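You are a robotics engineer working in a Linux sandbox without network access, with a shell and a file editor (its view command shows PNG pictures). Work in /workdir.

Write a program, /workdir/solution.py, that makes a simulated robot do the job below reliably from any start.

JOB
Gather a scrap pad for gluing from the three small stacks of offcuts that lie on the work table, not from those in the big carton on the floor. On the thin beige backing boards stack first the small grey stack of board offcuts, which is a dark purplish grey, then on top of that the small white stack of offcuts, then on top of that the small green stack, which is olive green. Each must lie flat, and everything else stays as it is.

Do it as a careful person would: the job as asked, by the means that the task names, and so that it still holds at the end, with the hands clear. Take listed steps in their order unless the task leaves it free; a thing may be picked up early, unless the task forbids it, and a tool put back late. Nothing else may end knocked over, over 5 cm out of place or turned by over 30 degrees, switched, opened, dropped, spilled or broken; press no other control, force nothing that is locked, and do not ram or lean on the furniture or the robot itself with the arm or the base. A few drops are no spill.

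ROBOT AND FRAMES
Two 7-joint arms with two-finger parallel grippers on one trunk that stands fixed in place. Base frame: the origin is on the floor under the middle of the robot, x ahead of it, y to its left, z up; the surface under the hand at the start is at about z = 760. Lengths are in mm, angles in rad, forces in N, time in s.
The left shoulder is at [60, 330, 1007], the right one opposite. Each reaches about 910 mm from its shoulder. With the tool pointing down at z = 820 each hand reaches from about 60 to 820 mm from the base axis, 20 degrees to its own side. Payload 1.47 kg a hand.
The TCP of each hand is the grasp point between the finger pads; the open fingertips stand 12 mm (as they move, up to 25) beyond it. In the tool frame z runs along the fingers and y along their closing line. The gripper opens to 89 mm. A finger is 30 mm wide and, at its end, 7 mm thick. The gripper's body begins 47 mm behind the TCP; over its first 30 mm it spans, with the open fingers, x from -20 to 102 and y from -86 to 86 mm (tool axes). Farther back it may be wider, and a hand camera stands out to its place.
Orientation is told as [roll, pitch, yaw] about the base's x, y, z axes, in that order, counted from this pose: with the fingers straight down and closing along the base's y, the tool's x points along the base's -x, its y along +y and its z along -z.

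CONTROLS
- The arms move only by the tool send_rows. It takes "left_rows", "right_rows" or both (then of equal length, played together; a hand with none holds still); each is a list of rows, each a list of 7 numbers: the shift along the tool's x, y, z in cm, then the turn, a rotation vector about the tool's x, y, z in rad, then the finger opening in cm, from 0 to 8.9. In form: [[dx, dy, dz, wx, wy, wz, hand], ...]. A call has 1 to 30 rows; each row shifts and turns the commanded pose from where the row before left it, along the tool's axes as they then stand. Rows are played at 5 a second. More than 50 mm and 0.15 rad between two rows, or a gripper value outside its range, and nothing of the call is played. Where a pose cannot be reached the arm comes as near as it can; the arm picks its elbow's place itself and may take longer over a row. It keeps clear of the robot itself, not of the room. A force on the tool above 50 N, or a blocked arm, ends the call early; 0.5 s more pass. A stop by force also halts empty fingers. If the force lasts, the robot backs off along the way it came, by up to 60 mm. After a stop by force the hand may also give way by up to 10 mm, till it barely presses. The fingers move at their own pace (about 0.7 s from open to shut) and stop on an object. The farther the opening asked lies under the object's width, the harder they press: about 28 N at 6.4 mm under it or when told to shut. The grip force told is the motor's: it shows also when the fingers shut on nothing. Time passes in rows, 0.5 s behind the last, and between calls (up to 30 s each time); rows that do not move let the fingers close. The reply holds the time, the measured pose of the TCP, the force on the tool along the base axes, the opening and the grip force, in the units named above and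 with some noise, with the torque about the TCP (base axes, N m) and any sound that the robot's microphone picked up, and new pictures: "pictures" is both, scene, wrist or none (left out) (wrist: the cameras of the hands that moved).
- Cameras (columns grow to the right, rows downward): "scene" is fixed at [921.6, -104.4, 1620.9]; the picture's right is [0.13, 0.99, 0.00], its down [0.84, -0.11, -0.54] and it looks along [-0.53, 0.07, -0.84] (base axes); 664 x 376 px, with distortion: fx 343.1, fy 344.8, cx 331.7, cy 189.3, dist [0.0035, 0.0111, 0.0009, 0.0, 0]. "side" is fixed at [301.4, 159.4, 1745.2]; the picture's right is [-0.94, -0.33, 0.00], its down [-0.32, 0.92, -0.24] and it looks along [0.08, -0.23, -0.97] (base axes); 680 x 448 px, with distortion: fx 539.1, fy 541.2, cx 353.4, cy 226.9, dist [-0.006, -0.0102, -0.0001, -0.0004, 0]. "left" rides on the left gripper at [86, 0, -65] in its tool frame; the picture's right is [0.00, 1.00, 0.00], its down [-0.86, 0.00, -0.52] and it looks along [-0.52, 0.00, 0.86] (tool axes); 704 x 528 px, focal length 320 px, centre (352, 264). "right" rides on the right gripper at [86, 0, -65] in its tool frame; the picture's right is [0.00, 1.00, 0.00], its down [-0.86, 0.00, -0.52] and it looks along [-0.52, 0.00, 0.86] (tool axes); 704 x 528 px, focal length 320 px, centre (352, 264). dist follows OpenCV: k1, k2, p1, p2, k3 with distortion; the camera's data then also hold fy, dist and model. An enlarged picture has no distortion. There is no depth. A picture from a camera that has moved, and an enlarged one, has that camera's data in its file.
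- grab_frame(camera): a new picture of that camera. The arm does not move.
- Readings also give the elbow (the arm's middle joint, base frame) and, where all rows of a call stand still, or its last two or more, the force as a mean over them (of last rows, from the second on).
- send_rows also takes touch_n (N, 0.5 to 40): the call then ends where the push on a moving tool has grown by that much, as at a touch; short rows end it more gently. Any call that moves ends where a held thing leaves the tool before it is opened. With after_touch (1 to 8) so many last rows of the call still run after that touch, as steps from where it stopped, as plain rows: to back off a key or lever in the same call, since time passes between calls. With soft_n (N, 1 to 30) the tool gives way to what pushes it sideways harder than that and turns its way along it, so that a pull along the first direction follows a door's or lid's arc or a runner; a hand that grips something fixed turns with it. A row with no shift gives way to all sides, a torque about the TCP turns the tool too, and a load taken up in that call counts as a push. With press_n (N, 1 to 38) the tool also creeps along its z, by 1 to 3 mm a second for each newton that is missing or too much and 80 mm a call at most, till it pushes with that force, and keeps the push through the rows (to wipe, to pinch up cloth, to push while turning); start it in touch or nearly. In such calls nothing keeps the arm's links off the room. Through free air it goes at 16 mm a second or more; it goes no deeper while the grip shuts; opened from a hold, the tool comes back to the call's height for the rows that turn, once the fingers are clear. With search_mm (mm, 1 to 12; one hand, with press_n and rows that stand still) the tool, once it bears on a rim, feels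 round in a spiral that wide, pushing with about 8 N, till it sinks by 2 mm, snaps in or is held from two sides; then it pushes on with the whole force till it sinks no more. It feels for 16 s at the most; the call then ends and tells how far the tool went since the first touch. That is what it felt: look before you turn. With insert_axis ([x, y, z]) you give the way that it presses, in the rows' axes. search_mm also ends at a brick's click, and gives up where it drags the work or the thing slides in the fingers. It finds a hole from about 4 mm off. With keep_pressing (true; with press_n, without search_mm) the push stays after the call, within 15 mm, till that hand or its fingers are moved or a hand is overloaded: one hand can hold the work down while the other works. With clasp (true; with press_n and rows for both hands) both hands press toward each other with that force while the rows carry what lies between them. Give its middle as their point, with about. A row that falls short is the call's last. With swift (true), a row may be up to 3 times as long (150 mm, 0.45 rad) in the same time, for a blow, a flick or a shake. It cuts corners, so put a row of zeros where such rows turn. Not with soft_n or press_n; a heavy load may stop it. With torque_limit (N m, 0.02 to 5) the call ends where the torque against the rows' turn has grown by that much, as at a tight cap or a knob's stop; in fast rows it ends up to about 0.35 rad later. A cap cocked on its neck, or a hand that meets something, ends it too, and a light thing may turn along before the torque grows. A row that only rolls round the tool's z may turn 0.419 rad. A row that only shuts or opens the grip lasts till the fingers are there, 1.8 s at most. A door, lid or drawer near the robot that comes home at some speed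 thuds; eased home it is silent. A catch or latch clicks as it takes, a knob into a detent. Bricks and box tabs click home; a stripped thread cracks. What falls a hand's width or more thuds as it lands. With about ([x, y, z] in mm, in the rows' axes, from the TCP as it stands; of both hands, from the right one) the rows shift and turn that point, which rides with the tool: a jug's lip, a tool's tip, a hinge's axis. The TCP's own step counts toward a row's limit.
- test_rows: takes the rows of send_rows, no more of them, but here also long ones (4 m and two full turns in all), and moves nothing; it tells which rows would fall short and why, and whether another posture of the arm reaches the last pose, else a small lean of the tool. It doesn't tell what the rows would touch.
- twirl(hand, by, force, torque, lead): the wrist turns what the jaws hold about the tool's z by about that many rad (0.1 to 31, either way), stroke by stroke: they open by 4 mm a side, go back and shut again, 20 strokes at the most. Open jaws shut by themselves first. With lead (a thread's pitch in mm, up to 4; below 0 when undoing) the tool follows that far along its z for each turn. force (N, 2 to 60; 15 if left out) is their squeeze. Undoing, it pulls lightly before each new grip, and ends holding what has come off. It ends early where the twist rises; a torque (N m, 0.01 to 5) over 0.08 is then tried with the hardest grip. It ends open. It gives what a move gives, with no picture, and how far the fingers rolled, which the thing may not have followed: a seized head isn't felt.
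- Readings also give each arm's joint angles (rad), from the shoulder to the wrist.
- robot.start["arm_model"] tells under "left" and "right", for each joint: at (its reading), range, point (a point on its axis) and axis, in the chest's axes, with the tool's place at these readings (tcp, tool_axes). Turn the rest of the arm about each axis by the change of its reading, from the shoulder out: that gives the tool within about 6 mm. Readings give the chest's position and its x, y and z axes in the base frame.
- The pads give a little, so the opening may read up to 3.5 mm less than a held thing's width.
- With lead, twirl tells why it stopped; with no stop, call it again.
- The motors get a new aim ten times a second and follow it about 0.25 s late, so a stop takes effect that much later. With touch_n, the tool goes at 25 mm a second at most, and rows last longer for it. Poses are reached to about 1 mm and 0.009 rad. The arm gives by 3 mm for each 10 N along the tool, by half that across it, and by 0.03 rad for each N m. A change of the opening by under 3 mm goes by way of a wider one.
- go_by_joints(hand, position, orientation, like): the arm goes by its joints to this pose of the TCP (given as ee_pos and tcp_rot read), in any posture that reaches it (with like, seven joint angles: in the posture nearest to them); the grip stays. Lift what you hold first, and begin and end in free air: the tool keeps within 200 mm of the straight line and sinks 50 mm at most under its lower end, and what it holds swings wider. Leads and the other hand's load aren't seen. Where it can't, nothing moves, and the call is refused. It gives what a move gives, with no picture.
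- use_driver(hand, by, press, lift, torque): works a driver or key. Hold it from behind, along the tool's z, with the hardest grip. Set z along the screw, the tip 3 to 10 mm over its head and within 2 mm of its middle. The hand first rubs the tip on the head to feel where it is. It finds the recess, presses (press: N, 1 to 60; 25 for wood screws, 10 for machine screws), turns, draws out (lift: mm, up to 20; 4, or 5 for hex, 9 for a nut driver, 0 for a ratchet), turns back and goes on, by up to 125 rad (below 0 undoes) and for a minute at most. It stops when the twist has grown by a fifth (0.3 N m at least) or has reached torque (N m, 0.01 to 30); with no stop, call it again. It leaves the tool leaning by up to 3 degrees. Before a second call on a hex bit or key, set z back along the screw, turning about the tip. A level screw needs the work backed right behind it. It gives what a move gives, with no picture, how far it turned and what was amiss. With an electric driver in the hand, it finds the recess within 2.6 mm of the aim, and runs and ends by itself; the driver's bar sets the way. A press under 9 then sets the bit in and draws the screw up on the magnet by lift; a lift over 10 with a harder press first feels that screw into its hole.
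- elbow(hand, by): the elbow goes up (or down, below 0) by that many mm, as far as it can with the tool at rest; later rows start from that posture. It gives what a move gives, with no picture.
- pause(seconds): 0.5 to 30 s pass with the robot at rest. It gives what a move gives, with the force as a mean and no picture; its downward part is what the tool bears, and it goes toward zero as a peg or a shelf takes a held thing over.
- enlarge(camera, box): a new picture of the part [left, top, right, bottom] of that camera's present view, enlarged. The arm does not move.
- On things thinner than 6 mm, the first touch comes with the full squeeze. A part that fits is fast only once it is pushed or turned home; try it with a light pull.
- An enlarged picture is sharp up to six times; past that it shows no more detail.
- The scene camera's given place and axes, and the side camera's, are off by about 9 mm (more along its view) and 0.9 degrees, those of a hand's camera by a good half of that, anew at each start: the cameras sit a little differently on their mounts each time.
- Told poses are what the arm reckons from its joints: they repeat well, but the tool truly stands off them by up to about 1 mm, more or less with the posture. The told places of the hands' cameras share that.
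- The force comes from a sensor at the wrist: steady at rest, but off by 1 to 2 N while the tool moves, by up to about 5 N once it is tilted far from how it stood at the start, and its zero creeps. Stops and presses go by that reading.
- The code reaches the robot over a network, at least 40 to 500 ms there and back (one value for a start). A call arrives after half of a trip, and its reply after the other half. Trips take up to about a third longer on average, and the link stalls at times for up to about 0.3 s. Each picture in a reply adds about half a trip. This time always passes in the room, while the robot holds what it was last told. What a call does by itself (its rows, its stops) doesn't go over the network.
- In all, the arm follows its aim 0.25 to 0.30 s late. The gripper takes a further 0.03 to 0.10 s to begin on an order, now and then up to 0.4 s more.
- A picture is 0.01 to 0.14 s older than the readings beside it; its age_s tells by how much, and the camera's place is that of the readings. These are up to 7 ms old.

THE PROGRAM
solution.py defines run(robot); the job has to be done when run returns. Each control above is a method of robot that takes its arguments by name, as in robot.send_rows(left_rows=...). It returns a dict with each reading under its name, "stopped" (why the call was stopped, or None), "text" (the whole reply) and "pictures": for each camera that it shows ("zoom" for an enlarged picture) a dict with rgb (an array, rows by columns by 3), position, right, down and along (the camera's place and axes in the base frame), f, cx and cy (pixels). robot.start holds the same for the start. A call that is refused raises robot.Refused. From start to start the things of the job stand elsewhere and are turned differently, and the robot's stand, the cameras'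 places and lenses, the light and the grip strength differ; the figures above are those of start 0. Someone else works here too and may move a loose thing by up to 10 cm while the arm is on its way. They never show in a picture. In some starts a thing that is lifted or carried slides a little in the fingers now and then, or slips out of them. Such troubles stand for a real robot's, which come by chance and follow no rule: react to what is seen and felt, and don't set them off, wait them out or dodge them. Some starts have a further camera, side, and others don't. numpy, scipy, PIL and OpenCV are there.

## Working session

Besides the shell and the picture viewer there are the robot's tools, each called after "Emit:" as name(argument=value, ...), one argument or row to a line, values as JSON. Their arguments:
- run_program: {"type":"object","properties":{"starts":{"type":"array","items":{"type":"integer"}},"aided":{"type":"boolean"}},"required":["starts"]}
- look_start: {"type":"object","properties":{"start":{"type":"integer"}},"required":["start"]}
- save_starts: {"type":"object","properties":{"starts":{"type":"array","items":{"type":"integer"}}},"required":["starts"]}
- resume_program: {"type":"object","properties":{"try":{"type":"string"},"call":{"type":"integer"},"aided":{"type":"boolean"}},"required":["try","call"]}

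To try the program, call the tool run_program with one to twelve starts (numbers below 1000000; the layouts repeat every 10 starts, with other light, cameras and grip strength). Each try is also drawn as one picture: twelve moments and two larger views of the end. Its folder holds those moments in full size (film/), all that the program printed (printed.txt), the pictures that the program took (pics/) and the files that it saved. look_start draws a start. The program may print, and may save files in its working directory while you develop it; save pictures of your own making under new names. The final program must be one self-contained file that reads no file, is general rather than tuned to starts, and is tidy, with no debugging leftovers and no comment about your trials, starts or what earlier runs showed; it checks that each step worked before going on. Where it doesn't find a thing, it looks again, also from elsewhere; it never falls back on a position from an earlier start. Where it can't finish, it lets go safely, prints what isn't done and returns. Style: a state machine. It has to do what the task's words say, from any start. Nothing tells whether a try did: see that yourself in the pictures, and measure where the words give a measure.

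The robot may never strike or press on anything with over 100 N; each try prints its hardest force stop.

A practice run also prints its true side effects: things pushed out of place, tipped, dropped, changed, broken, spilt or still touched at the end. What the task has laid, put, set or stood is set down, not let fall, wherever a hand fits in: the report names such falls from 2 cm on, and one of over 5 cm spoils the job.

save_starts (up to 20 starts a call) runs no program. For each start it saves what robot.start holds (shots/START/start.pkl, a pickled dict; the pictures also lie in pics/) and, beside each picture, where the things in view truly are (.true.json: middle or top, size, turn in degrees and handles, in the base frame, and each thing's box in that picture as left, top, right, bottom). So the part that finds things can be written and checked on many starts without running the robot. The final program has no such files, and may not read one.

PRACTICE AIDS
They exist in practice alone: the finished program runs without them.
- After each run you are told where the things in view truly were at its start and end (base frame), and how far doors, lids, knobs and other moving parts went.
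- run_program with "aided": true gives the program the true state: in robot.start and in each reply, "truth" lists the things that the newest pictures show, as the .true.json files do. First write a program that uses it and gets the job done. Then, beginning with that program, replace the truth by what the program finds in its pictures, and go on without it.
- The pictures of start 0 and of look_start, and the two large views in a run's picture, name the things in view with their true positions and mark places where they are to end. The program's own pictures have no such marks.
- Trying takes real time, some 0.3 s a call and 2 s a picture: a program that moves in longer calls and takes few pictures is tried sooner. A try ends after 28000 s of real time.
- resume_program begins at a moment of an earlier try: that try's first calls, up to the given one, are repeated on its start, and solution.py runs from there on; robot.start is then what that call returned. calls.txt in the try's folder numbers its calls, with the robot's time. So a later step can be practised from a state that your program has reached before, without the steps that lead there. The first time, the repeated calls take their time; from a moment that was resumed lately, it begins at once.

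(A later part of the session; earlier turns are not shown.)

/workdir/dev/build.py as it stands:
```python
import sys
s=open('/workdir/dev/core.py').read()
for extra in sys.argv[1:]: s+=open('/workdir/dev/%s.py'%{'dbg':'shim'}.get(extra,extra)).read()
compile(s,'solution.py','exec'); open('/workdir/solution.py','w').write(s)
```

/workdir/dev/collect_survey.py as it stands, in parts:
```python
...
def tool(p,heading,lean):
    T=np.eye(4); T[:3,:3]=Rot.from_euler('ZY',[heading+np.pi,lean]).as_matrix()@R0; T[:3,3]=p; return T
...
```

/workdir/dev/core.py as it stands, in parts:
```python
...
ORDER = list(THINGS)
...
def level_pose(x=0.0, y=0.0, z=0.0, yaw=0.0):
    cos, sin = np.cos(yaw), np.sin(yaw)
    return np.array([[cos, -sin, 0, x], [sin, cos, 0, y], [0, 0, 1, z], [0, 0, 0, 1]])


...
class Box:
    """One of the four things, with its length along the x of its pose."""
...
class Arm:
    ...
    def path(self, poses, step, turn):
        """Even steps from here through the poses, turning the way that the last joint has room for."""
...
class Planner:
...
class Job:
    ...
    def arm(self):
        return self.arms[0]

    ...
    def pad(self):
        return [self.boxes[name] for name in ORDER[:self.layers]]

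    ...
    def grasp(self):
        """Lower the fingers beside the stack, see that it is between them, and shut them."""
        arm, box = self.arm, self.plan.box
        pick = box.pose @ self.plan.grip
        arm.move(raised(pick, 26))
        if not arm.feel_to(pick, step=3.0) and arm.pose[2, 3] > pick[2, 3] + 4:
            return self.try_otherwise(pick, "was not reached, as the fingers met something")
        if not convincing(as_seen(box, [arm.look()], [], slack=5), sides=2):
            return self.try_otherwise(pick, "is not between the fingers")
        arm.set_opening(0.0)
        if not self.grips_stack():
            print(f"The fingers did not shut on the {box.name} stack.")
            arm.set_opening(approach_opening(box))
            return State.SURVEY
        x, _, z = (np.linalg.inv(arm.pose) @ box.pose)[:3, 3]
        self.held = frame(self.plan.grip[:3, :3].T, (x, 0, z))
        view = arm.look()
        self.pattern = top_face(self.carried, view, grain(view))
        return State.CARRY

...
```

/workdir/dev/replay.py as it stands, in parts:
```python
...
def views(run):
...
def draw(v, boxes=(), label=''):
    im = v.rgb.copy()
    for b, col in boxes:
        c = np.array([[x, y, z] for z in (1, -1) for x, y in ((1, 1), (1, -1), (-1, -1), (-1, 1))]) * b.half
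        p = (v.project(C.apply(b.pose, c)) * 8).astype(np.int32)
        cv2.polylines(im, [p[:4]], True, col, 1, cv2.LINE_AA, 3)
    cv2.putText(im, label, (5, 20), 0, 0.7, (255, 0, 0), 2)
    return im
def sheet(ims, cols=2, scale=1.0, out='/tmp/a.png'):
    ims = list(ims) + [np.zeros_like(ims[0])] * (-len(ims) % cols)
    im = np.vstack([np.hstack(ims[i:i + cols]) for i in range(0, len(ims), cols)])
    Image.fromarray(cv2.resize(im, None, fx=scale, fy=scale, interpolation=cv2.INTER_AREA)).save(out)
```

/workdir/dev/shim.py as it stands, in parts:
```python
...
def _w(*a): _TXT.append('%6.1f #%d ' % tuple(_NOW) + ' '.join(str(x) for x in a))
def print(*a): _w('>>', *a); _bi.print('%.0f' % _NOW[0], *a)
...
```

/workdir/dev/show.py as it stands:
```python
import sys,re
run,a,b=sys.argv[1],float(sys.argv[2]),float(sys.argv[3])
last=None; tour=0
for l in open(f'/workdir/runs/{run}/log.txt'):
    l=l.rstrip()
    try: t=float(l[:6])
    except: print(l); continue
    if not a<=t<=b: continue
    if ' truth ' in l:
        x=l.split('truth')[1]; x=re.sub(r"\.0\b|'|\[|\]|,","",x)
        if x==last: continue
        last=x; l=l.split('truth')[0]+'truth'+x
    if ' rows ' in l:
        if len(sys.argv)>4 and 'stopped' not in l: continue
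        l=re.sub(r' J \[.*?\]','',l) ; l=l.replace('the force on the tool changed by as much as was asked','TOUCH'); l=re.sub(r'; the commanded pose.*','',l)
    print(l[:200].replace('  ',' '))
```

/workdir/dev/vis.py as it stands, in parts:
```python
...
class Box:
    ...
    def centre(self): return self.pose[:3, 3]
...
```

View /tmp/a.png

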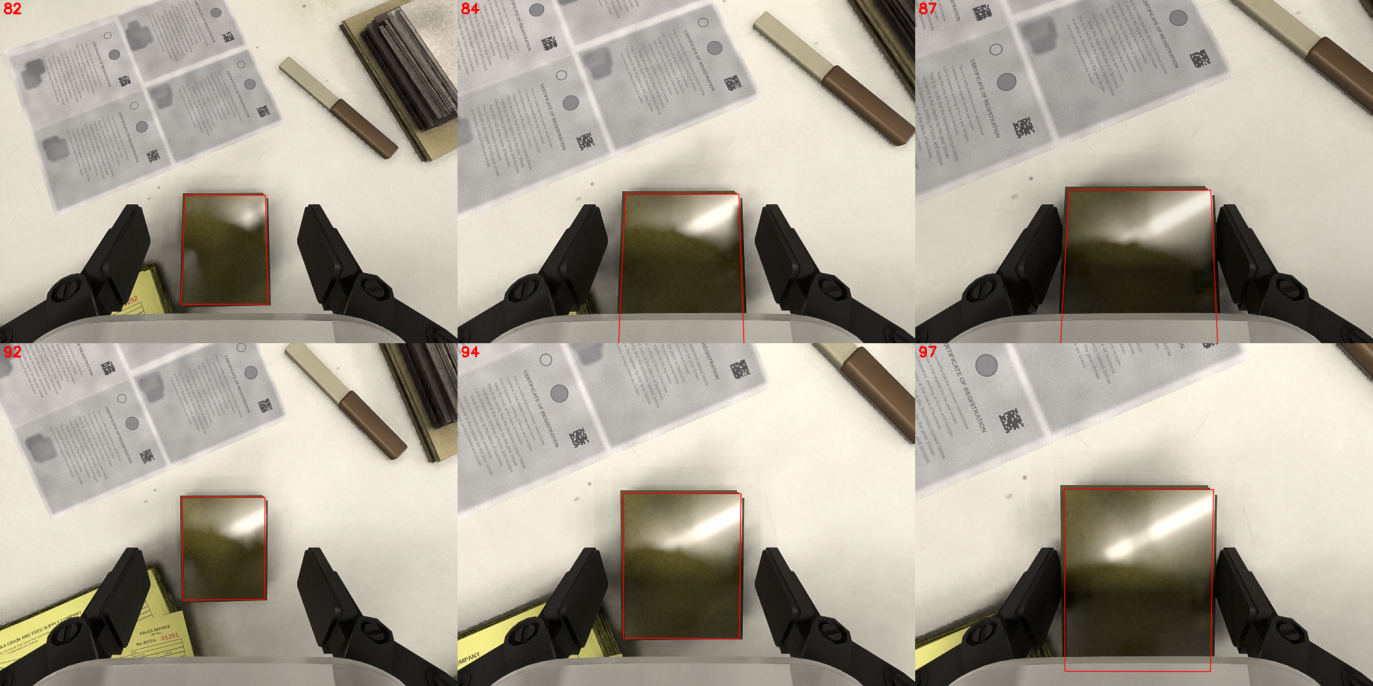

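```bash
cd /workdir; sed -i 's/as_seen(box, \[arm.look()\], \[\], slack=5), sides=2)/as_seen(box, [arm.look()], [], slack=5), sides=1)/' dev/core.py; grep -n "slack=5), sides" dev/core.py
cat > dev/faults2.py <<'E'


# ---- fault injection (development only): right arm can't pick on the left; wrong belief about the pad
_cost0 = Planner.hand_cost
def _cost(s, arm, tool):
    return np.inf if arm.name == 'right' and tool[1, 3] > 80 else _cost0(s, arm, tool)
Planner.hand_cost = _cost
_WRONG = {'grey': (-25, 45, 15), 'green': (-30, -35, -10)}
_plan1 = Job.make_plan
def _plan(s):
    if s.layers < 4 and ORDER[s.layers] in _WRONG and ORDER[s.layers] in s.boxes and s.pad[0].centre[0] < 800 and not (s.layers == 3 and s.boxes['green'].bottom > 800):
        x, y, a = _WRONG.pop(ORDER[s.layers]); c = s.pad[0].centre
        T = level_pose(c[0] + x, c[1] + y, 0, np.radians(a)) @ level_pose(-c[0], -c[1])
        for b in s.pad: s.boxes[b.name] = Box(b.name, T @ b.pose)
        _w('FAULT pad belief', x, y, a)
    return _plan1(s)
Job.make_plan = _plan
E
python3 dev/build.py dbg faults2
```

```text
928:        if not convincing(as_seen(box, [arm.look()], [], slack=5), sides=1):
```

Emit:
run_program(
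  starts=[51,52],
  aided=true,
)

```text
start 51: the program ran to its end; ended at 420 s after 244 calls; force stops 0; side effects: none; picture: runs/011_start51/film.png
truly, at the start (base frame, mm): grey board offcut stack middle [470.0, -1.0, 771.0], turned 169.0 degrees; backing board stack middle [670.0, -142.0, 765.0], turned -92.0 degrees; white offcut stack middle [394.0, 121.0, 773.0], turned 179.0 degrees; green offcut stack middle [601.0, 144.0, 771.0], turned -117.0 degrees; black rag middle [410.0, -228.0, 772.0], its own corners [[341.0, -275.0, 763.0], [481.0, -271.0, 764.0], [474.0, -180.0, 761.0], [337.0, -189.0, 757.0]], 67% lying open; paper clip middle [523.0, -240.0, 761.0], turned -150.0 degrees; key middle [584.0, -225.0, 771.0], turned to 0.0 degrees (shut 0.0, open 40.0); key middle [589.0, -225.0, 768.0], turned to 0.0 degrees (shut 0.0, open 60.0); white paper slip middle [516.0, -296.0, 760.0], its own corners [[488.0, -265.0, 760.0], [475.0, -299.0, 760.0], [544.0, -327.0, 760.0], [558.0, -293.0, 760.0]], 100% lying open; red rag middle [378.0, -333.0, 770.0], its own corners [[364.0, -262.0, 762.0], [370.0, -404.0, 762.0], [399.0, -399.0, 765.0], [397.0, -267.0, 766.0]], 68% lying open; yellow invoice sheet 01251 middle [459.0, 346.0, 784.0], its own corners [[350.0, 484.0, 784.0], [298.0, 275.0, 777.0], [568.0, 208.0, 785.0], [620.0, 417.0, 785.0]], 100% lying open; yellow invoice sheet 01256 middle [489.0, 337.0, 783.0], its own corners [[361.0, 458.0, 783.0], [340.0, 243.0, 783.0], [618.0, 216.0, 783.0], [638.0, 431.0, 783.0]], 100% lying open; yellow invoice sheet 01255 middle [488.0, 338.0, 783.0], its own corners [[359.0, 458.0, 783.0], [340.0, 243.0, 783.0], [618.0, 218.0, 783.0], [636.0, 433.0, 783.0]], 100% lying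 open; key middle [595.0, -227.0, 765.0], turned to 0.0 degrees (shut 0.0, open 80.0); yellow invoice sheet 01254 middle [489.0, 339.0, 784.0], its own corners [[360.0, 459.0, 784.0], [340.0, 244.0, 784.0], [618.0, 218.0, 784.0], [638.0, 434.0, 784.0]], 100% lying open; yellow invoice sheet 01253 middle [489.0, 340.0, 784.0], its own corners [[359.0, 459.0, 784.0], [341.0, 243.0, 784.0], [619.0, 221.0, 784.0], [637.0, 436.0, 784.0]], 100% lying open
truly, at the end (base frame, mm): grey board offcut stack middle [666.0, -154.0, 781.0], turned -171.0 degrees; backing board stack middle [670.0, -142.0, 765.0], turned -92.0 degrees; white offcut stack middle [667.0, -152.0, 805.0], turned -171.0 degrees; green offcut stack middle [665.0, -151.0, 829.0], turned -80.0 degrees; pink invoice sheet 01251 middle [442.0, 446.0, 784.0], its own corners [[367.0, 606.0, 785.0], [272.0, 413.0, 765.0], [517.0, 286.0, 785.0], [615.0, 479.0, 783.0]], 100% lying open; red rag middle [378.0, -333.0, 770.0], its own corners [[364.0, -262.0, 762.0], [370.0, -404.0, 762.0], [399.0, -399.0, 765.0], [397.0, -267.0, 766.0]], 68% lying open; yellow invoice sheet 01251 middle [459.0, 346.0, 784.0], its own corners [[350.0, 484.0, 784.0], [298.0, 275.0, 777.0], [568.0, 208.0, 785.0], [620.0, 417.0, 785.0]], 100% lying open; yellow invoice sheet 01252 middle [490.0, 342.0, 784.0], its own corners [[358.0, 459.0, 784.0], [343.0, 244.0, 784.0], [622.0, 224.0, 784.0], [637.0, 440.0, 784.0]], 100% lying open; yellow invoice sheet 01253 middle [489.0, 340.0, 784.0], its own corners [[359.0, 459.0, 784.0], [341.0, 243.0, 784.0], [619.0, 221.0, 784.0], [637.0, 436.0, 784.0]], 100% lying open; yellow invoice sheet 01254 middle [489.0, 339.0, 784.0], its own corners [[360.0, 459.0, 784.0], [340.0, 244.0,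 784.0], [618.0, 218.0, 784.0], [638.0, 434.0, 784.0]], 100% lying open; yellow invoice sheet 01255 middle [488.0, 338.0, 783.0], its own corners [[359.0, 458.0, 783.0], [340.0, 243.0, 783.0], [618.0, 218.0, 783.0], [636.0, 433.0, 783.0]], 100% lying open; yellow invoice sheet 01256 middle [489.0, 337.0, 783.0], its own corners [[361.0, 458.0, 783.0], [340.0, 243.0, 783.0], [618.0, 216.0, 783.0], [638.0, 431.0, 783.0]], 100% lying open; banded yellow invoice bundle 01257 middle [488.0, 337.0, 777.0], turned -96.0 degrees; flowered rag middle [452.0, -347.0, 759.0], its own corners [[413.0, -263.0, 767.0], [408.0, -396.0, 707.0], [485.0, -394.0, 698.0], [487.0, -263.0, 763.0]], 55% lying open; banded yellow invoice bundle 01401 middle [489.0, 338.0, 766.0], turned -96.0 degrees; pink invoice sheet 01252 middle [450.0, 616.0, 784.0], its own corners [[310.0, 723.0, 780.0], [312.0, 507.0, 779.0], [591.0, 509.0, 785.0], [589.0, 725.0, 785.0]], 100% lying open
truly, parts that move: key turns from 0 (shut) to 40 (open) degrees: 0 at the start, 0 to 0 on the way, 0 at the end; key turns from 0 (shut) to 60 (open) degrees: 0 at the start, 0 to 0 on the way, 0 at the end; key turns from 0 (shut) to 80 (open) degrees: 0 at the start, 0 to 0 on the way, 0 at the end; key turns from 0 (shut) to 100 (open) degrees: 0 at the start, 0 to 0 on the way, 0 at the end; blue case lid turns from 0 (shut) to 110 (open) degrees: -0 at the start, -0 to -0 on the way, -0 at the end; key turns from 0 (shut) to 40 (open) degrees: 0 at the start, 0 to 0 on the way, 0 at the end
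48 The grey stack is not where it was.
111 The backing boards were not found.
211 The grey stack lies on the pad.
243 The grey stack is no longer on the pad.
243 The grey stack lies on the pad.
307 The white stack lies on the pad.
334 The pad is not where it was.
415 The green stack lies on the pad.

start 52: the program ran to its end; ended at 343 s after 177 calls; force stops 0; side effects: none; picture: runs/011_start52/film.png
truly, at the start (base frame, mm): grey board offcut stack middle [446.0, -62.0, 771.0], turned -35.0 degrees; backing board stack middle [874.0, -69.0, 765.0], turned 107.0 degrees; white offcut stack middle [341.0, 108.0, 773.0], turned -5.0 degrees; green offcut stack middle [490.0, 146.0, 771.0], turned -87.0 degrees; yellow invoice sheet 01256 middle [439.0, 337.0, 783.0], its own corners [[311.0, 458.0, 783.0], [290.0, 243.0, 783.0], [568.0, 216.0, 783.0], [588.0, 431.0, 783.0]], 100% lying open; yellow invoice sheet 01255 middle [438.0, 338.0, 783.0], its own corners [[309.0, 458.0, 783.0], [290.0, 243.0, 783.0], [568.0, 218.0, 783.0], [586.0, 433.0, 783.0]], 100% lying open; black rag middle [360.0, -228.0, 772.0], its own corners [[291.0, -275.0, 763.0], [431.0, -271.0, 764.0], [424.0, -180.0, 761.0], [287.0, -189.0, 757.0]], 67% lying open; yellow invoice sheet 01254 middle [439.0, 339.0, 784.0], its own corners [[310.0, 459.0, 784.0], [290.0, 244.0, 784.0], [568.0, 218.0, 784.0], [588.0, 434.0, 784.0]], 100% lying open; yellow invoice sheet 01253 middle [439.0, 340.0, 784.0], its own corners [[309.0, 459.0, 784.0], [291.0, 243.0, 784.0], [569.0, 221.0, 784.0], [587.0, 436.0, 784.0]], 100% lying open; yellow invoice sheet 01252 middle [440.0, 342.0, 784.0], its own corners [[308.0, 459.0, 784.0], [293.0, 244.0, 784.0], [572.0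, 224.0, 784.0], [587.0, 440.0, 784.0]], 100% lying open; banded yellow invoice bundle 01257 middle [438.0, 337.0, 777.0], turned -96.0 degrees; yellow invoice sheet 01251 middle [409.0, 346.0, 784.0], its own corners [[300.0, 484.0, 784.0], [248.0, 275.0, 777.0], [518.0, 208.0, 785.0], [570.0, 417.0, 785.0]], 100% lying open; banded yellow invoice bundle 01401 middle [439.0, 338.0, 766.0], turned -96.0 degrees; paper clip middle [473.0, -240.0, 761.0], turned -150.0 degrees; key middle [534.0, -225.0, 771.0], turned to 0.0 degrees (shut 0.0, open 40.0); key middle [539.0, -225.0, 768.0], turned to 0.0 degrees (shut 0.0, open 60.0)
truly, at the end (base frame, mm): grey board offcut stack middle [876.0, -67.0, 781.0], turned 17.0 degrees; backing board stack middle [874.0, -69.0, 765.0], turned 107.0 degrees; white offcut stack middle [865.0, -70.0, 805.0], turned -11.0 degrees; green offcut stack middle [866.0, -71.0, 829.0], turned -100.0 degrees; pink invoice sheet 01251 middle [392.0, 446.0, 784.0], its own corners [[317.0, 606.0, 785.0], [222.0, 413.0, 765.0], [467.0, 286.0, 785.0], [565.0, 479.0, 783.0]], 100% lying open; yellow invoice sheet 01251 middle [409.0, 346.0, 784.0], its own corners [[300.0, 484.0, 784.0], [248.0, 275.0, 777.0], [518.0, 208.0, 785.0], [570.0, 417.0, 785.0]], 100% lying open; red rag middle [328.0, -333.0, 770.0], its own corners [[314.0, -262.0, 762.0], [320.0, -404.0, 762.0], [349.0, -399.0, 765.0], [347.0, -267.0, 766.0]], 68% lying open; yellow invoice sheet 01252 middle [440.0, 342.0, 784.0], its own corners [[308.0, 459.0, 784.0], [293.0, 244.0, 784.0], [572.0, 224.0, 784.0], [587.0, 440.0, 784.0]], 100% lying open; yellow invoice sheet 01253 middle [439.0, 340.0, 784.0], its own corners [[309.0, 459.0, 784.0], [291.0, 243.0, 784.0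], [569.0, 221.0, 784.0], [587.0, 436.0, 784.0]], 100% lying open; yellow invoice sheet 01254 middle [439.0, 339.0, 784.0], its own corners [[310.0, 459.0, 784.0], [290.0, 244.0, 784.0], [568.0, 218.0, 784.0], [588.0, 434.0, 784.0]], 100% lying open; yellow invoice sheet 01255 middle [438.0, 338.0, 783.0], its own corners [[309.0, 458.0, 783.0], [290.0, 243.0, 783.0], [568.0, 218.0, 783.0], [586.0, 433.0, 783.0]], 100% lying open; yellow invoice sheet 01256 middle [439.0, 337.0, 783.0], its own corners [[311.0, 458.0, 783.0], [290.0, 243.0, 783.0], [568.0, 216.0, 783.0], [588.0, 431.0, 783.0]], 100% lying open; banded yellow invoice bundle 01257 middle [438.0, 337.0, 777.0], turned -96.0 degrees; flowered rag middle [402.0, -347.0, 759.0], its own corners [[363.0, -263.0, 767.0], [358.0, -396.0, 707.0], [435.0, -394.0, 698.0], [437.0, -263.0, 763.0]], 55% lying open; banded yellow invoice bundle 01401 middle [439.0, 338.0, 766.0], turned -96.0 degrees; red bottle cap middle [470.0, -338.0, 767.0], turned -90.0 degrees
truly, parts that move: key turns from 0 (shut) to 40 (open) degrees: 0 at the start, 0 to 0 on the way, 0 at the end; key turns from 0 (shut) to 60 (open) degrees: 0 at the start, 0 to 0 on the way, 0 at the end; key turns from 0 (shut) to 40 (open) degrees: 0 at the start, 0 to 0 on the way, 0 at the end; key turns from 0 (shut) to 80 (open) degrees: 0 at the start, 0 to 0 on the way, 0 at the end; key turns from 0 (shut) to 100 (open) degrees: 0 at the start, 0 to 0 on the way, 0 at the end; blue case lid turns from 0 (shut) to 110 (open) degrees: -0 at the start, -0 to -0 on the way, -0 at the end; key turns from 0 (shut) to 100 (open) degrees: 0 at the start, 0 to 0 on the way, 0 at the end; key turns from 0 (shut) to 80 (open) degrees: 0 at the start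, 0 to 0 on the way, 0 at the end
63 The grey stack slipped out of the fingers.
126 The grey stack slid in the fingers.
146 The grey stack lies on the pad.
198 The white stack is not where it was.
208 The white stack is not where it was.
291 The white stack lies on the pad.
338 The green stack lies on the pad.
```

```bash
cd /workdir; python3 dev/show.py 011_start51 25 250 x | grep -vE "joints|test every|  fit 1|== (approach|grasp|make_plan)" | cut -c1-200
```

```text
 26.6 #14 truth (grey 470 -1 771 169 0) (backi 670 -142 765 -92 0) (white 394 121 773 179 0) (green 601 144 771 -117 0)
 26.6 #14 == survey -> State.PLAN 42.4s
 26.6 #14   green(602.6 144.4 771.0 y152.3 t0.0) white(392.4 120.8 773.0 y-0.4 t0.0) grey(472.6 -1.8 771.0 y169.1 t0.0) backing(670.2 -141.5 765.0 y-1.9 t0.0)
 26.6 #14 FAULT pad belief -25 45 15
 38.0 #16   plan right cost 10.1 lean 20 shift -24 grey(472.6 -1.8 771.0 y-10.9 t0.0) grey(621.8 -101.9 781.0 y13.1 t0.0) stretch 389 428
 47.8 #22 truth (grey 463 -58 771 166 0) (backi 670 -142 765 -92 0) (white 394 121 773 179 0) (green 601 144 771 -117 0)
 47.8 #22 >> The grey stack is not where it was.
 52.2 #25   plan right cost 10.1 lean 20 shift -24 grey(464.5 -61.1 771.0 y-13.3 t0.0) grey(621.8 -101.9 781.0 y13.1 t0.0) stretch 344 428
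 63.8 #32  seen grey(465.3 -59.0 771.0 y-12.7 t0.0) [nan 1. 1. 1.]
 66.2 #35 truth (grey 463 -59 771 167 0) (backi 670 -142 765 -92 0) (white 394 121 773 179 0) (green 601 144 771 -117 0)
 69.2 #37 truth (grey 585 -110 816 -167 0) (backi 670 -142 765 -92 0) (white 394 121 773 179 0) (green 601 144 771 -117 0)
 69.2 #37  slide [0. 0. 0.] pitch 0 grey(588.0 -109.5 816.1 y13.1 t0.2)
 69.2 #37  seen backing(645.2 -96.5 765.0 y13.1 t0.0) [nan nan nan nan]
 69.2 #37 == carry -> State.SET_DOWN 6.9s
 72.1 #39 truth (grey 619 -103 817 -167 0) (backi 670 -142 765 -92 0) (white 394 121 773 179 0) (green 601 144 771 -117 0)
 72.1 #39  slide [-0.5 0.  0. ] pitch 0 grey(620.8 -102.4 817.3 y13.1 t0.2)
 77.7 #41 rows r 14 T [598.8, -106.9, 795.6] w 70.1 27.8 F [0.4, -0.2, -0.1] stopped in row 9 (right hand): TOUCH
 77.7 #42 truth (grey 620 -102 781 -167 0) (backi 670 -142 765 -92 0) (white 394 121 773 179 0) (green 601 144 771 -117 0)
 77.7 #42  seen backing(645.2 -96.5 765.0 y13.1 t0.0) [nan nan nan nan]
 79.9 #44 == set_down -> State.INSPECT 20.7s
 86.3 #49  fit 2 grey(621.4 -101.6 781.0 y11.2 t0.0) [1.  1.  0.91 1. ] moved [-0.2 0.  0. ]
 86.3 #49  fit 2 backing(643.9 -97.4 765.0 y11.6 t0.0) [1.  0.1 0.43 0.9 ] moved [-1.5 -0.5 -0. ]
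 86.3 #49 == inspect -> State.SURVEY 11.6s
 86.3 #49   green(602.6 144.4 771.0 y152.3 t0.0) white(392.4 120.8 773.0 y-0.4 t0.0) grey(621.5 -101.6 781.0 y13.1 t0.0) backing(645.2 -96.5 765.0 y13.1 t0.0)
 111.0 #64 >> The backing boards were not found.
 111.0 #64 == survey -> State.SURVEY 58.9s
 111.0 #64   green(602.8 144.3 771.0 y151.9 t0.0) white(392.3 120.7 773.0 y-0.5 t0.0) grey(621.8 -102.5 781.0 y12.5 t0.0) backing(645.2 -96.5 765.0 y13.1 t0.0)
 154.4 #77 == survey -> State.PLAN 69.9s
 154.4 #77   green(602.3 143.9 771.0 y152.7 t0.0) white(392.6 120.4 773.0 y-0.0 t0.0) grey(620.4 -101.3 781.0 y13.5 t0.0) backing(668.1 -153.9 765.0 y9.1 t0.0)
 175.7 #79   plan right cost 3.8 lean 20 shift -24 grey(620.4 -101.3 781.0 y13.5 t0.0) grey(668.1 -153.9 781.0 y9.1 t0.0) stretch 427 454
 188.7 #88  seen grey(622.0 -102.0 781.0 y12.6 t0.0) [nan 1. 1. 1.]
 193.9 #93 truth (grey 631 -160 817 -171 1) (backi 670 -142 765 -92 0) (white 394 121 773 179 0) (green 601 144 771 -117 0)
 193.9 #93  slide [0. 0. 0.] pitch 0 grey(633.8 -159.6 816.8 y9.0 t0.2)
 193.9 #93  seen backing(668.1 -153.9 765.0 y9.1 t0.0) [nan nan nan nan]
 193.9 #93 == carry -> State.SET_DOWN 5.3s
 196.7 #95 truth (grey 665 -154 817 -171 1) (backi 670 -142 765 -92 0) (white 394 121 773 179 0) (green 601 144 771 -117 0)
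 196.7 #95  slide [0. 0. 0.] pitch 0 grey(667.9 -154.0 816.7 y9.0 t0.2)
 202.4 #97 rows r 13 T [644.9, -157.4, 796.0] w 70.1 27.8 F [0.0, 0.0, 0.6] stopped in row 9 (right hand): TOUCH
 202.4 #98 truth (grey 666 -154 781 -171 0) (backi 670 -142 765 -92 0) (white 394 121 773 179 0) (green 601 144 771 -117 0)
 202.4 #98  seen backing(668.1 -153.9 765.0 y9.1 t0.0) [ nan 0.78 nan nan]
 204.8 #100 == set_down -> State.INSPECT 20.1s
 211.3 #105  fit 2 grey(667.7 -151.7 781.0 y8.9 t0.0) [1.  1.  0.92 1. ] moved [-0.5 2.  0. ]
 211.3 #105  fit 2 backing(669.8 -153.2 765.0 y6.5 t0.0) [0.9 0.78 0.87 0.87] moved [ 1.9 0.4 -0. ]
 211.3 #105 == inspect -> State.PLAN 10.8s
 211.3 #105   green(602.3 143.9 771.0 y152.7 t0.0) white(392.6 120.4 773.0 y-0.0 t0.0) grey(668.5 -153.6 781.0 y9.0 t0.0) backing(668.1 -153.9 765.0 y9.1 t0.0)
 211.3 #105 >> The grey stack lies on the pad.
 213.7 #107 test left hand would fall short: row 9, 10 (row 9: the arm would meet the other arm; short by 147.0 mm and 0.052 rad; another posture of the arm reaches the last pose)
 213.7 #108 test left hand would fall short: row 9, 10 (row 9: the arm would meet the other arm; short by 105.0 mm and 0.035 rad; another posture of the arm reaches the last pose)
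 213.7 #109 test left hand would fall short: row 9, 10 (row 9: the arm would meet the other arm; short by 104.0 mm and 0.035 rad; another posture of the arm reaches the last pose)
 213.7 #110 test left hand would fall short: row 9, 10 (row 9: the arm would meet the other arm; short by 158.0 mm and 0.052 rad; another posture of the arm reaches the last pose)
 213.7 #111 test left hand would fall short: row 9, 10 (row 9: the arm would meet the other arm; short by 110.0 mm and 0.035 rad; another posture of the arm reaches the last pose)
 213.7 #112 test left hand would fall short: row 9, 10 (row 9: the arm would meet the other arm; short by 180.0 mm and 0.07 rad; no clear posture reaches the last pose from here; it does with the too
 213.7 #113 test left hand would fall short: row 9, 10 (row 9: the arm would meet the other arm; short by 189.0 mm and 0.07 rad; no clear posture reaches the last pose from here; it does with the too
 213.7 #114 test left hand would fall short: row 9, 10 (row 9: the arm would meet the other arm; short by 109.0 mm and 0.035 rad; another posture of the arm reaches the last pose)
 213.7 #115 test left hand would fall short: row 10 (row 10: the arm would meet the other arm; short by 98.0 mm and 0.035 rad; another posture of the arm reaches the last pose)
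 213.7 #116 test left hand would fall short: row 10 (row 10: the arm would meet the other arm; short by 93.0 mm and 0.035 rad; another posture of the arm reaches the last pose)
 213.7 #117 test left hand would fall short: row 10 (row 10: the arm would meet the other arm; short by 83.0 mm and 0.035 rad; another posture of the arm reaches the last pose)
 213.7 #118 test left hand would fall short: row 9, 10 (row 9: the arm would meet the other arm; short by 107.0 mm and 0.035 rad; another posture of the arm reaches the last pose)
 213.7 #119 test left hand would fall short: row 9, 10 (row 9: the arm would meet the other arm; short by 196.0 mm and 0.07 rad; no clear posture reaches the last pose from here; it does with the too
 213.7 #120 test left hand would fall short: row 9, 10 (row 9: the arm would meet the other arm; short by 172.0 mm and 0.07 rad; no clear posture reaches the last pose from here; it does with the too
 213.7 #121 test left hand would fall short: row 9, 10 (row 9: the arm would meet the other arm; short by 129.0 mm and 0.052 rad; another posture of the arm reaches the last pose)
 213.7 #122 test left hand would fall short: row 9 (row 9: the arm would meet the other arm; short by 86.0 mm and 0.035 rad; another posture of the arm reaches the last pose)
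 213.7 #123 test left hand would fall short: row 9, 10 (row 9: the arm would meet the other arm; short by 173.0 mm and 0.07 rad; no clear posture reaches the last pose from here; it does with the too
 213.7 #124 test left hand would fall short: row 10 (row 10: the arm would meet the other arm; short by 108.0 mm and 0.035 rad; another posture of the arm reaches the last pose)
 213.7 #125 test left hand would fall short: row 10 (row 10: the arm would meet the other arm; short by 61.0 mm and 0.017 rad; another posture of the arm reaches the last pose)
 213.7 #126 test left hand would fall short: row 9, 10 (row 9: the arm would meet the other arm; short by 157.0 mm and 0.052 rad; no clear posture reaches the last pose from here; it does with the to
 213.7 #127 test left hand would fall short: row 8, 9, 10 (row 8: the arm would meet the other arm; short by 11.0 mm and 0.0 rad; no clear posture reaches the last pose from here; it does with the to
 213.7 #128 test left hand would fall short: row 9, 10 (row 9: the arm would meet the other arm; short by 97.0 mm and 0.035 rad; another posture of the arm reaches the last pose)
 213.7 #129 test left hand would fall short: row 9, 10 (row 9: the arm would meet the other arm; short by 151.0 mm and 0.052 rad; another posture of the arm reaches the last pose)
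 213.7 #130 test left hand would fall short: row 9 (row 9: the arm would meet the other arm; short by 86.0 mm and 0.035 rad; another posture of the arm reaches the last pose)
 213.7 #131 test left hand would fall short: row 8, 9, 10 (row 8: the arm would meet the other arm; short by 12.0 mm and 0.0 rad; no clear posture reaches the last pose from here; it does with the to
 213.7 #132 test left hand would fall short: row 9, 10 (row 9: the arm would meet the other arm; short by 10.0 mm and 0.035 rad; no clear posture reaches the last pose from here; it does with the too
 213.7 #133 test left hand would fall short: row 9, 10 (row 9: the arm would meet the other arm; short by 15.0 mm and 0.07 rad; no clear posture reaches the last pose from here; it does with the tool
 213.7 #134 test left hand would fall short: row 9, 10 (row 9: the arm would meet the other arm; short by 5.0 mm and 0.017 rad; another posture of the arm reaches the last pose)
 213.7 #135 test left hand would fall short: row 8, 9 (row 8: the arm would meet the other arm; short by 41.0 mm and 0.157 rad; no clear posture reaches the last pose from here; it does with the tool
 243.2 #150 >> The grey stack is no longer on the pad.
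 243.2 #150 == survey -> State.PLAN 57.0s
 243.2 #150   green(602.7 143.9 771.0 y152.7 t0.0) white(392.5 120.6 773.0 y-0.6 t0.0) grey(666.5 -151.5 781.0 y9.6 t0.0) backing(670.0 -141.2 765.0 y-2.0 t0.0)
 243.2 #150 >> The grey stack lies on the pad.
```

```bash
cd /workdir; python3 dev/show.py 011_start52 140 345 x | grep -E "plan |>>|== (survey|inspect|set_down)|stopped" | cut -c1-200
```

```text
 146.4 #73 == inspect -> State.PLAN 11.4s
 146.4 #73 >> The grey stack lies on the pad.
 146.4 #73 == make_plan -> State.PLAN 0.0s
 153.6 #76 == make_plan -> State.SURVEY 8.4s
 179.5 #89 == survey -> State.PLAN 44.1s
 186.5 #91 == make_plan -> State.APPROACH 7.8s
 186.5 #91   plan left cost 19.5 lean 55 shift -24 white(341.0 108.3 773.0 y-4.8 t0.0) white(864.7 -70.2 805.0 y-10.8 t0.0) stretch 162 643
 197.9 #97 >> The white stack is not where it was.
 203.4 #100 == make_plan -> State.APPROACH 7.2s
 203.4 #100   plan left cost 42.2 lean 55 shift -24 white(379.4 180.6 773.0 y-4.8 t0.0) white(864.7 -70.2 805.0 y-10.8 t0.0) stretch 139 643
 208.3 #102 >> The white stack is not where it was.
 238.1 #118 == survey -> State.PLAN 45.4s
 244.2 #120 == make_plan -> State.APPROACH 7.7s
 244.2 #120   plan left cost 26.2 lean 55 shift -24 white(340.5 108.0 773.0 y-5.2 t0.0) white(864.6 -70.3 805.0 y-10.6 t0.0) stretch 161 643
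 279.5 #139 rows l 14 T [841.4, -65.7, 818.0] w 70.0 28.3 F [0.6, 0.6, 3.0] stopped in row 10 (left hand): TOUCH
 282.2 #142 == set_down -> State.INSPECT 18.2s
 290.6 #147 == inspect -> State.PLAN 11.6s
 290.6 #147 >> The white stack lies on the pad.
 290.6 #147 == make_plan -> State.PLAN 0.0s
 293.3 #149 == make_plan -> State.APPROACH 3.4s
 293.3 #149   plan left cost 6.4 lean 55 shift -24 green(490.0 146.7 771.0 y2.2 t0.0) green(865.1 -70.2 829.0 y-10.7 t0.0) stretch 244 640
 326.7 #168 rows l 14 T [841.2, -66.9, 842.1] w 79.9 28.1 F [0.7, 0.8, 3.1] stopped in row 11 (left hand): TOUCH
 329.4 #171 == set_down -> State.INSPECT 18.1s
 337.6 #176 == inspect -> State.PLAN 12.0s
 337.6 #176 >> The green stack lies on the pad.
 337.6 #176 == make_plan -> State.PLAN 0.0s
 337.6 #176 == make_plan -> State.LEAVE 0.0s
```

```bash
cd /workdir; python3 - <<'E'
import glob,re,collections
for f in sorted(glob.glob('runs/0[01][015-9]*/log.txt')):
    L=open(f).read().split('\n'); out=[]; plan=None; seen=[]
    for l in L:
        m=re.search(r'plan (\w+) cost \S+ lean (\S+) shift (\S+) (\w+)\(',l)
        if m: plan=m.groups(); seen=[]
        if '== grasp' in l: seen=[]
        m=re.search(r'seen (\w+)\(.*\[(.*)\]',l)
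        if m: seen.append(sum(x!='nan' for x in m.group(2).split()))
        if '== carry' in l and seen: out.append('%s%s/%s:%s'%(plan[3][:4],plan[1],plan[2],''.join(map(str,seen))))
    print(f.split('/')[1],' '.join(out))
E
python3 dev/show.py 011_start52 186 262 x | grep -E "fit 1|truth|stopped" | cut -c1-170
cat > /tmp/q.py <<'E'
import sys; sys.path.insert(0,'/workdir/dev')
from replay import *
V=views('011_start52'); ks=[k for k in sorted(V) if 92<=k<=102 or 121<=k<=130]; print(ks)
g=C.Box('white',C.level_pose(341,108,773,np.radians(-5))); h=C.Box('white',C.level_pose(379.4,180.6,773,np.radians(-4.8)))
sheet([draw(V[k],[(g,(255,0,0)),(h,(0,0,255))],str(k)) for k in ks[:4]],2,0.8)
E
python3 /tmp/q.py
```

```text
005_start30 
005_start31 
005_start32 
006_start32 
006_start33 
006_start34 
006_start35 
007_start36 grey20/0:3 whit20/0:23 gree20/0:113
007_start37 grey20/0:2 whit20/0:13 gree20/0:103
007_start38 grey30/8:3 whit30/0:23 gree30/0:103
007_start39 grey20/0:3 whit30/0:33 gree30/0:313
008_start40 grey20/0:3 whit20/0:33
008_start43 grey20/0:3 whit30/0:33
010_start41 grey20/0:3 whit20/0:23 gree20/0:113
010_start44 grey20/0:3 whit20/0:33 gree20/0:213
011_start51 grey20/-24:0 grey20/-24:0 whit40/0:33 gree40/0:2 gree40/0:303
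011_start52 grey55/-8:3 whit55/-24:23 gree55/-24:201
 193.8 #95 truth (grey 876 -67 781 17 0) (backi 874 -69 765 107 0) (white 341 108 773 -5 0) (green 490 146 771 -87 0)
 193.8 #95  fit 1 white(340.9 108.2 773.0 y-5.3 t0.0) [1.  0.68 1.  1. ] moved [-0.2 -0.1 0. ]
 197.9 #97  fit 1 white(342.4 108.2 773.0 y-5.1 t0.0) [0.37 0.69 1.  1. ] moved [ 1.5 0.2 -0. ]
 197.9 #97  fit 1 white(342.8 108.1 773.0 y174.7 t0.0) [0.69 0.49 1.  1. ] moved [ 2.2 0. -0. ]
 197.9 #97  fit 1 white(342.4 108.2 773.0 y174.7 t0.0) [0.69 0.35 1.  1. ] moved [16.4 3. -0. ]
 197.9 #97  fit 1 white(366.2 106.0 773.0 y174.7 t0.0) [0.68 0.12 0.86 0.83] moved [ 6.6 2.4 -0. ]
 197.9 #97  fit 1 white(379.4 180.6 773.0 y175.2 t0.0) [0.71 nan 1.  0.93] moved [-15.6 -6.8 -0. ]
 208.3 #102  fit 1 white(379.6 188.5 773.0 y5.7 t0.0) [0.11 0.55 0.47 0.54] moved [-0.5 7.9 0. ]
 208.3 #102  fit 1 white(379.8 188.6 773.0 y-174.7 t0.0) [0.51 0.15 0.55 0.31] moved [ 1.4 -1.4 0. ]
 208.3 #102  fit 1 white(372.2 183.3 773.0 y-170.5 t0.0) [0.5 0.24 0.42 0.67] moved [ 6.2 -9.6 0. ]
 208.3 #102  fit 1 white(375.5 180.7 773.0 y171.9 t0.0) [0.92 0.3 0.19 0.81] moved [-9.5 1.2 -0. ]
 208.3 #102  fit 1 white(374.4 177.3 773.0 y175.9 t0.0) [0.91 0.24 0.12 0.81] moved [ 9.1 -17.2 -0. ]
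 251.5 #124  fit 1 white(341.3 108.2 773.0 y-5.3 t0.0) [1.  0.83 1.  1. ] moved [0.7 0.3 0. ]
 255.5 #126  fit 1 white(341.8 108.4 773.0 y-5.2 t0.0) [ nan 0.76 1.  1. ] moved [ 0.5 0.2 -0. ]
[95, 97, 102, 124, 126, 129]
```

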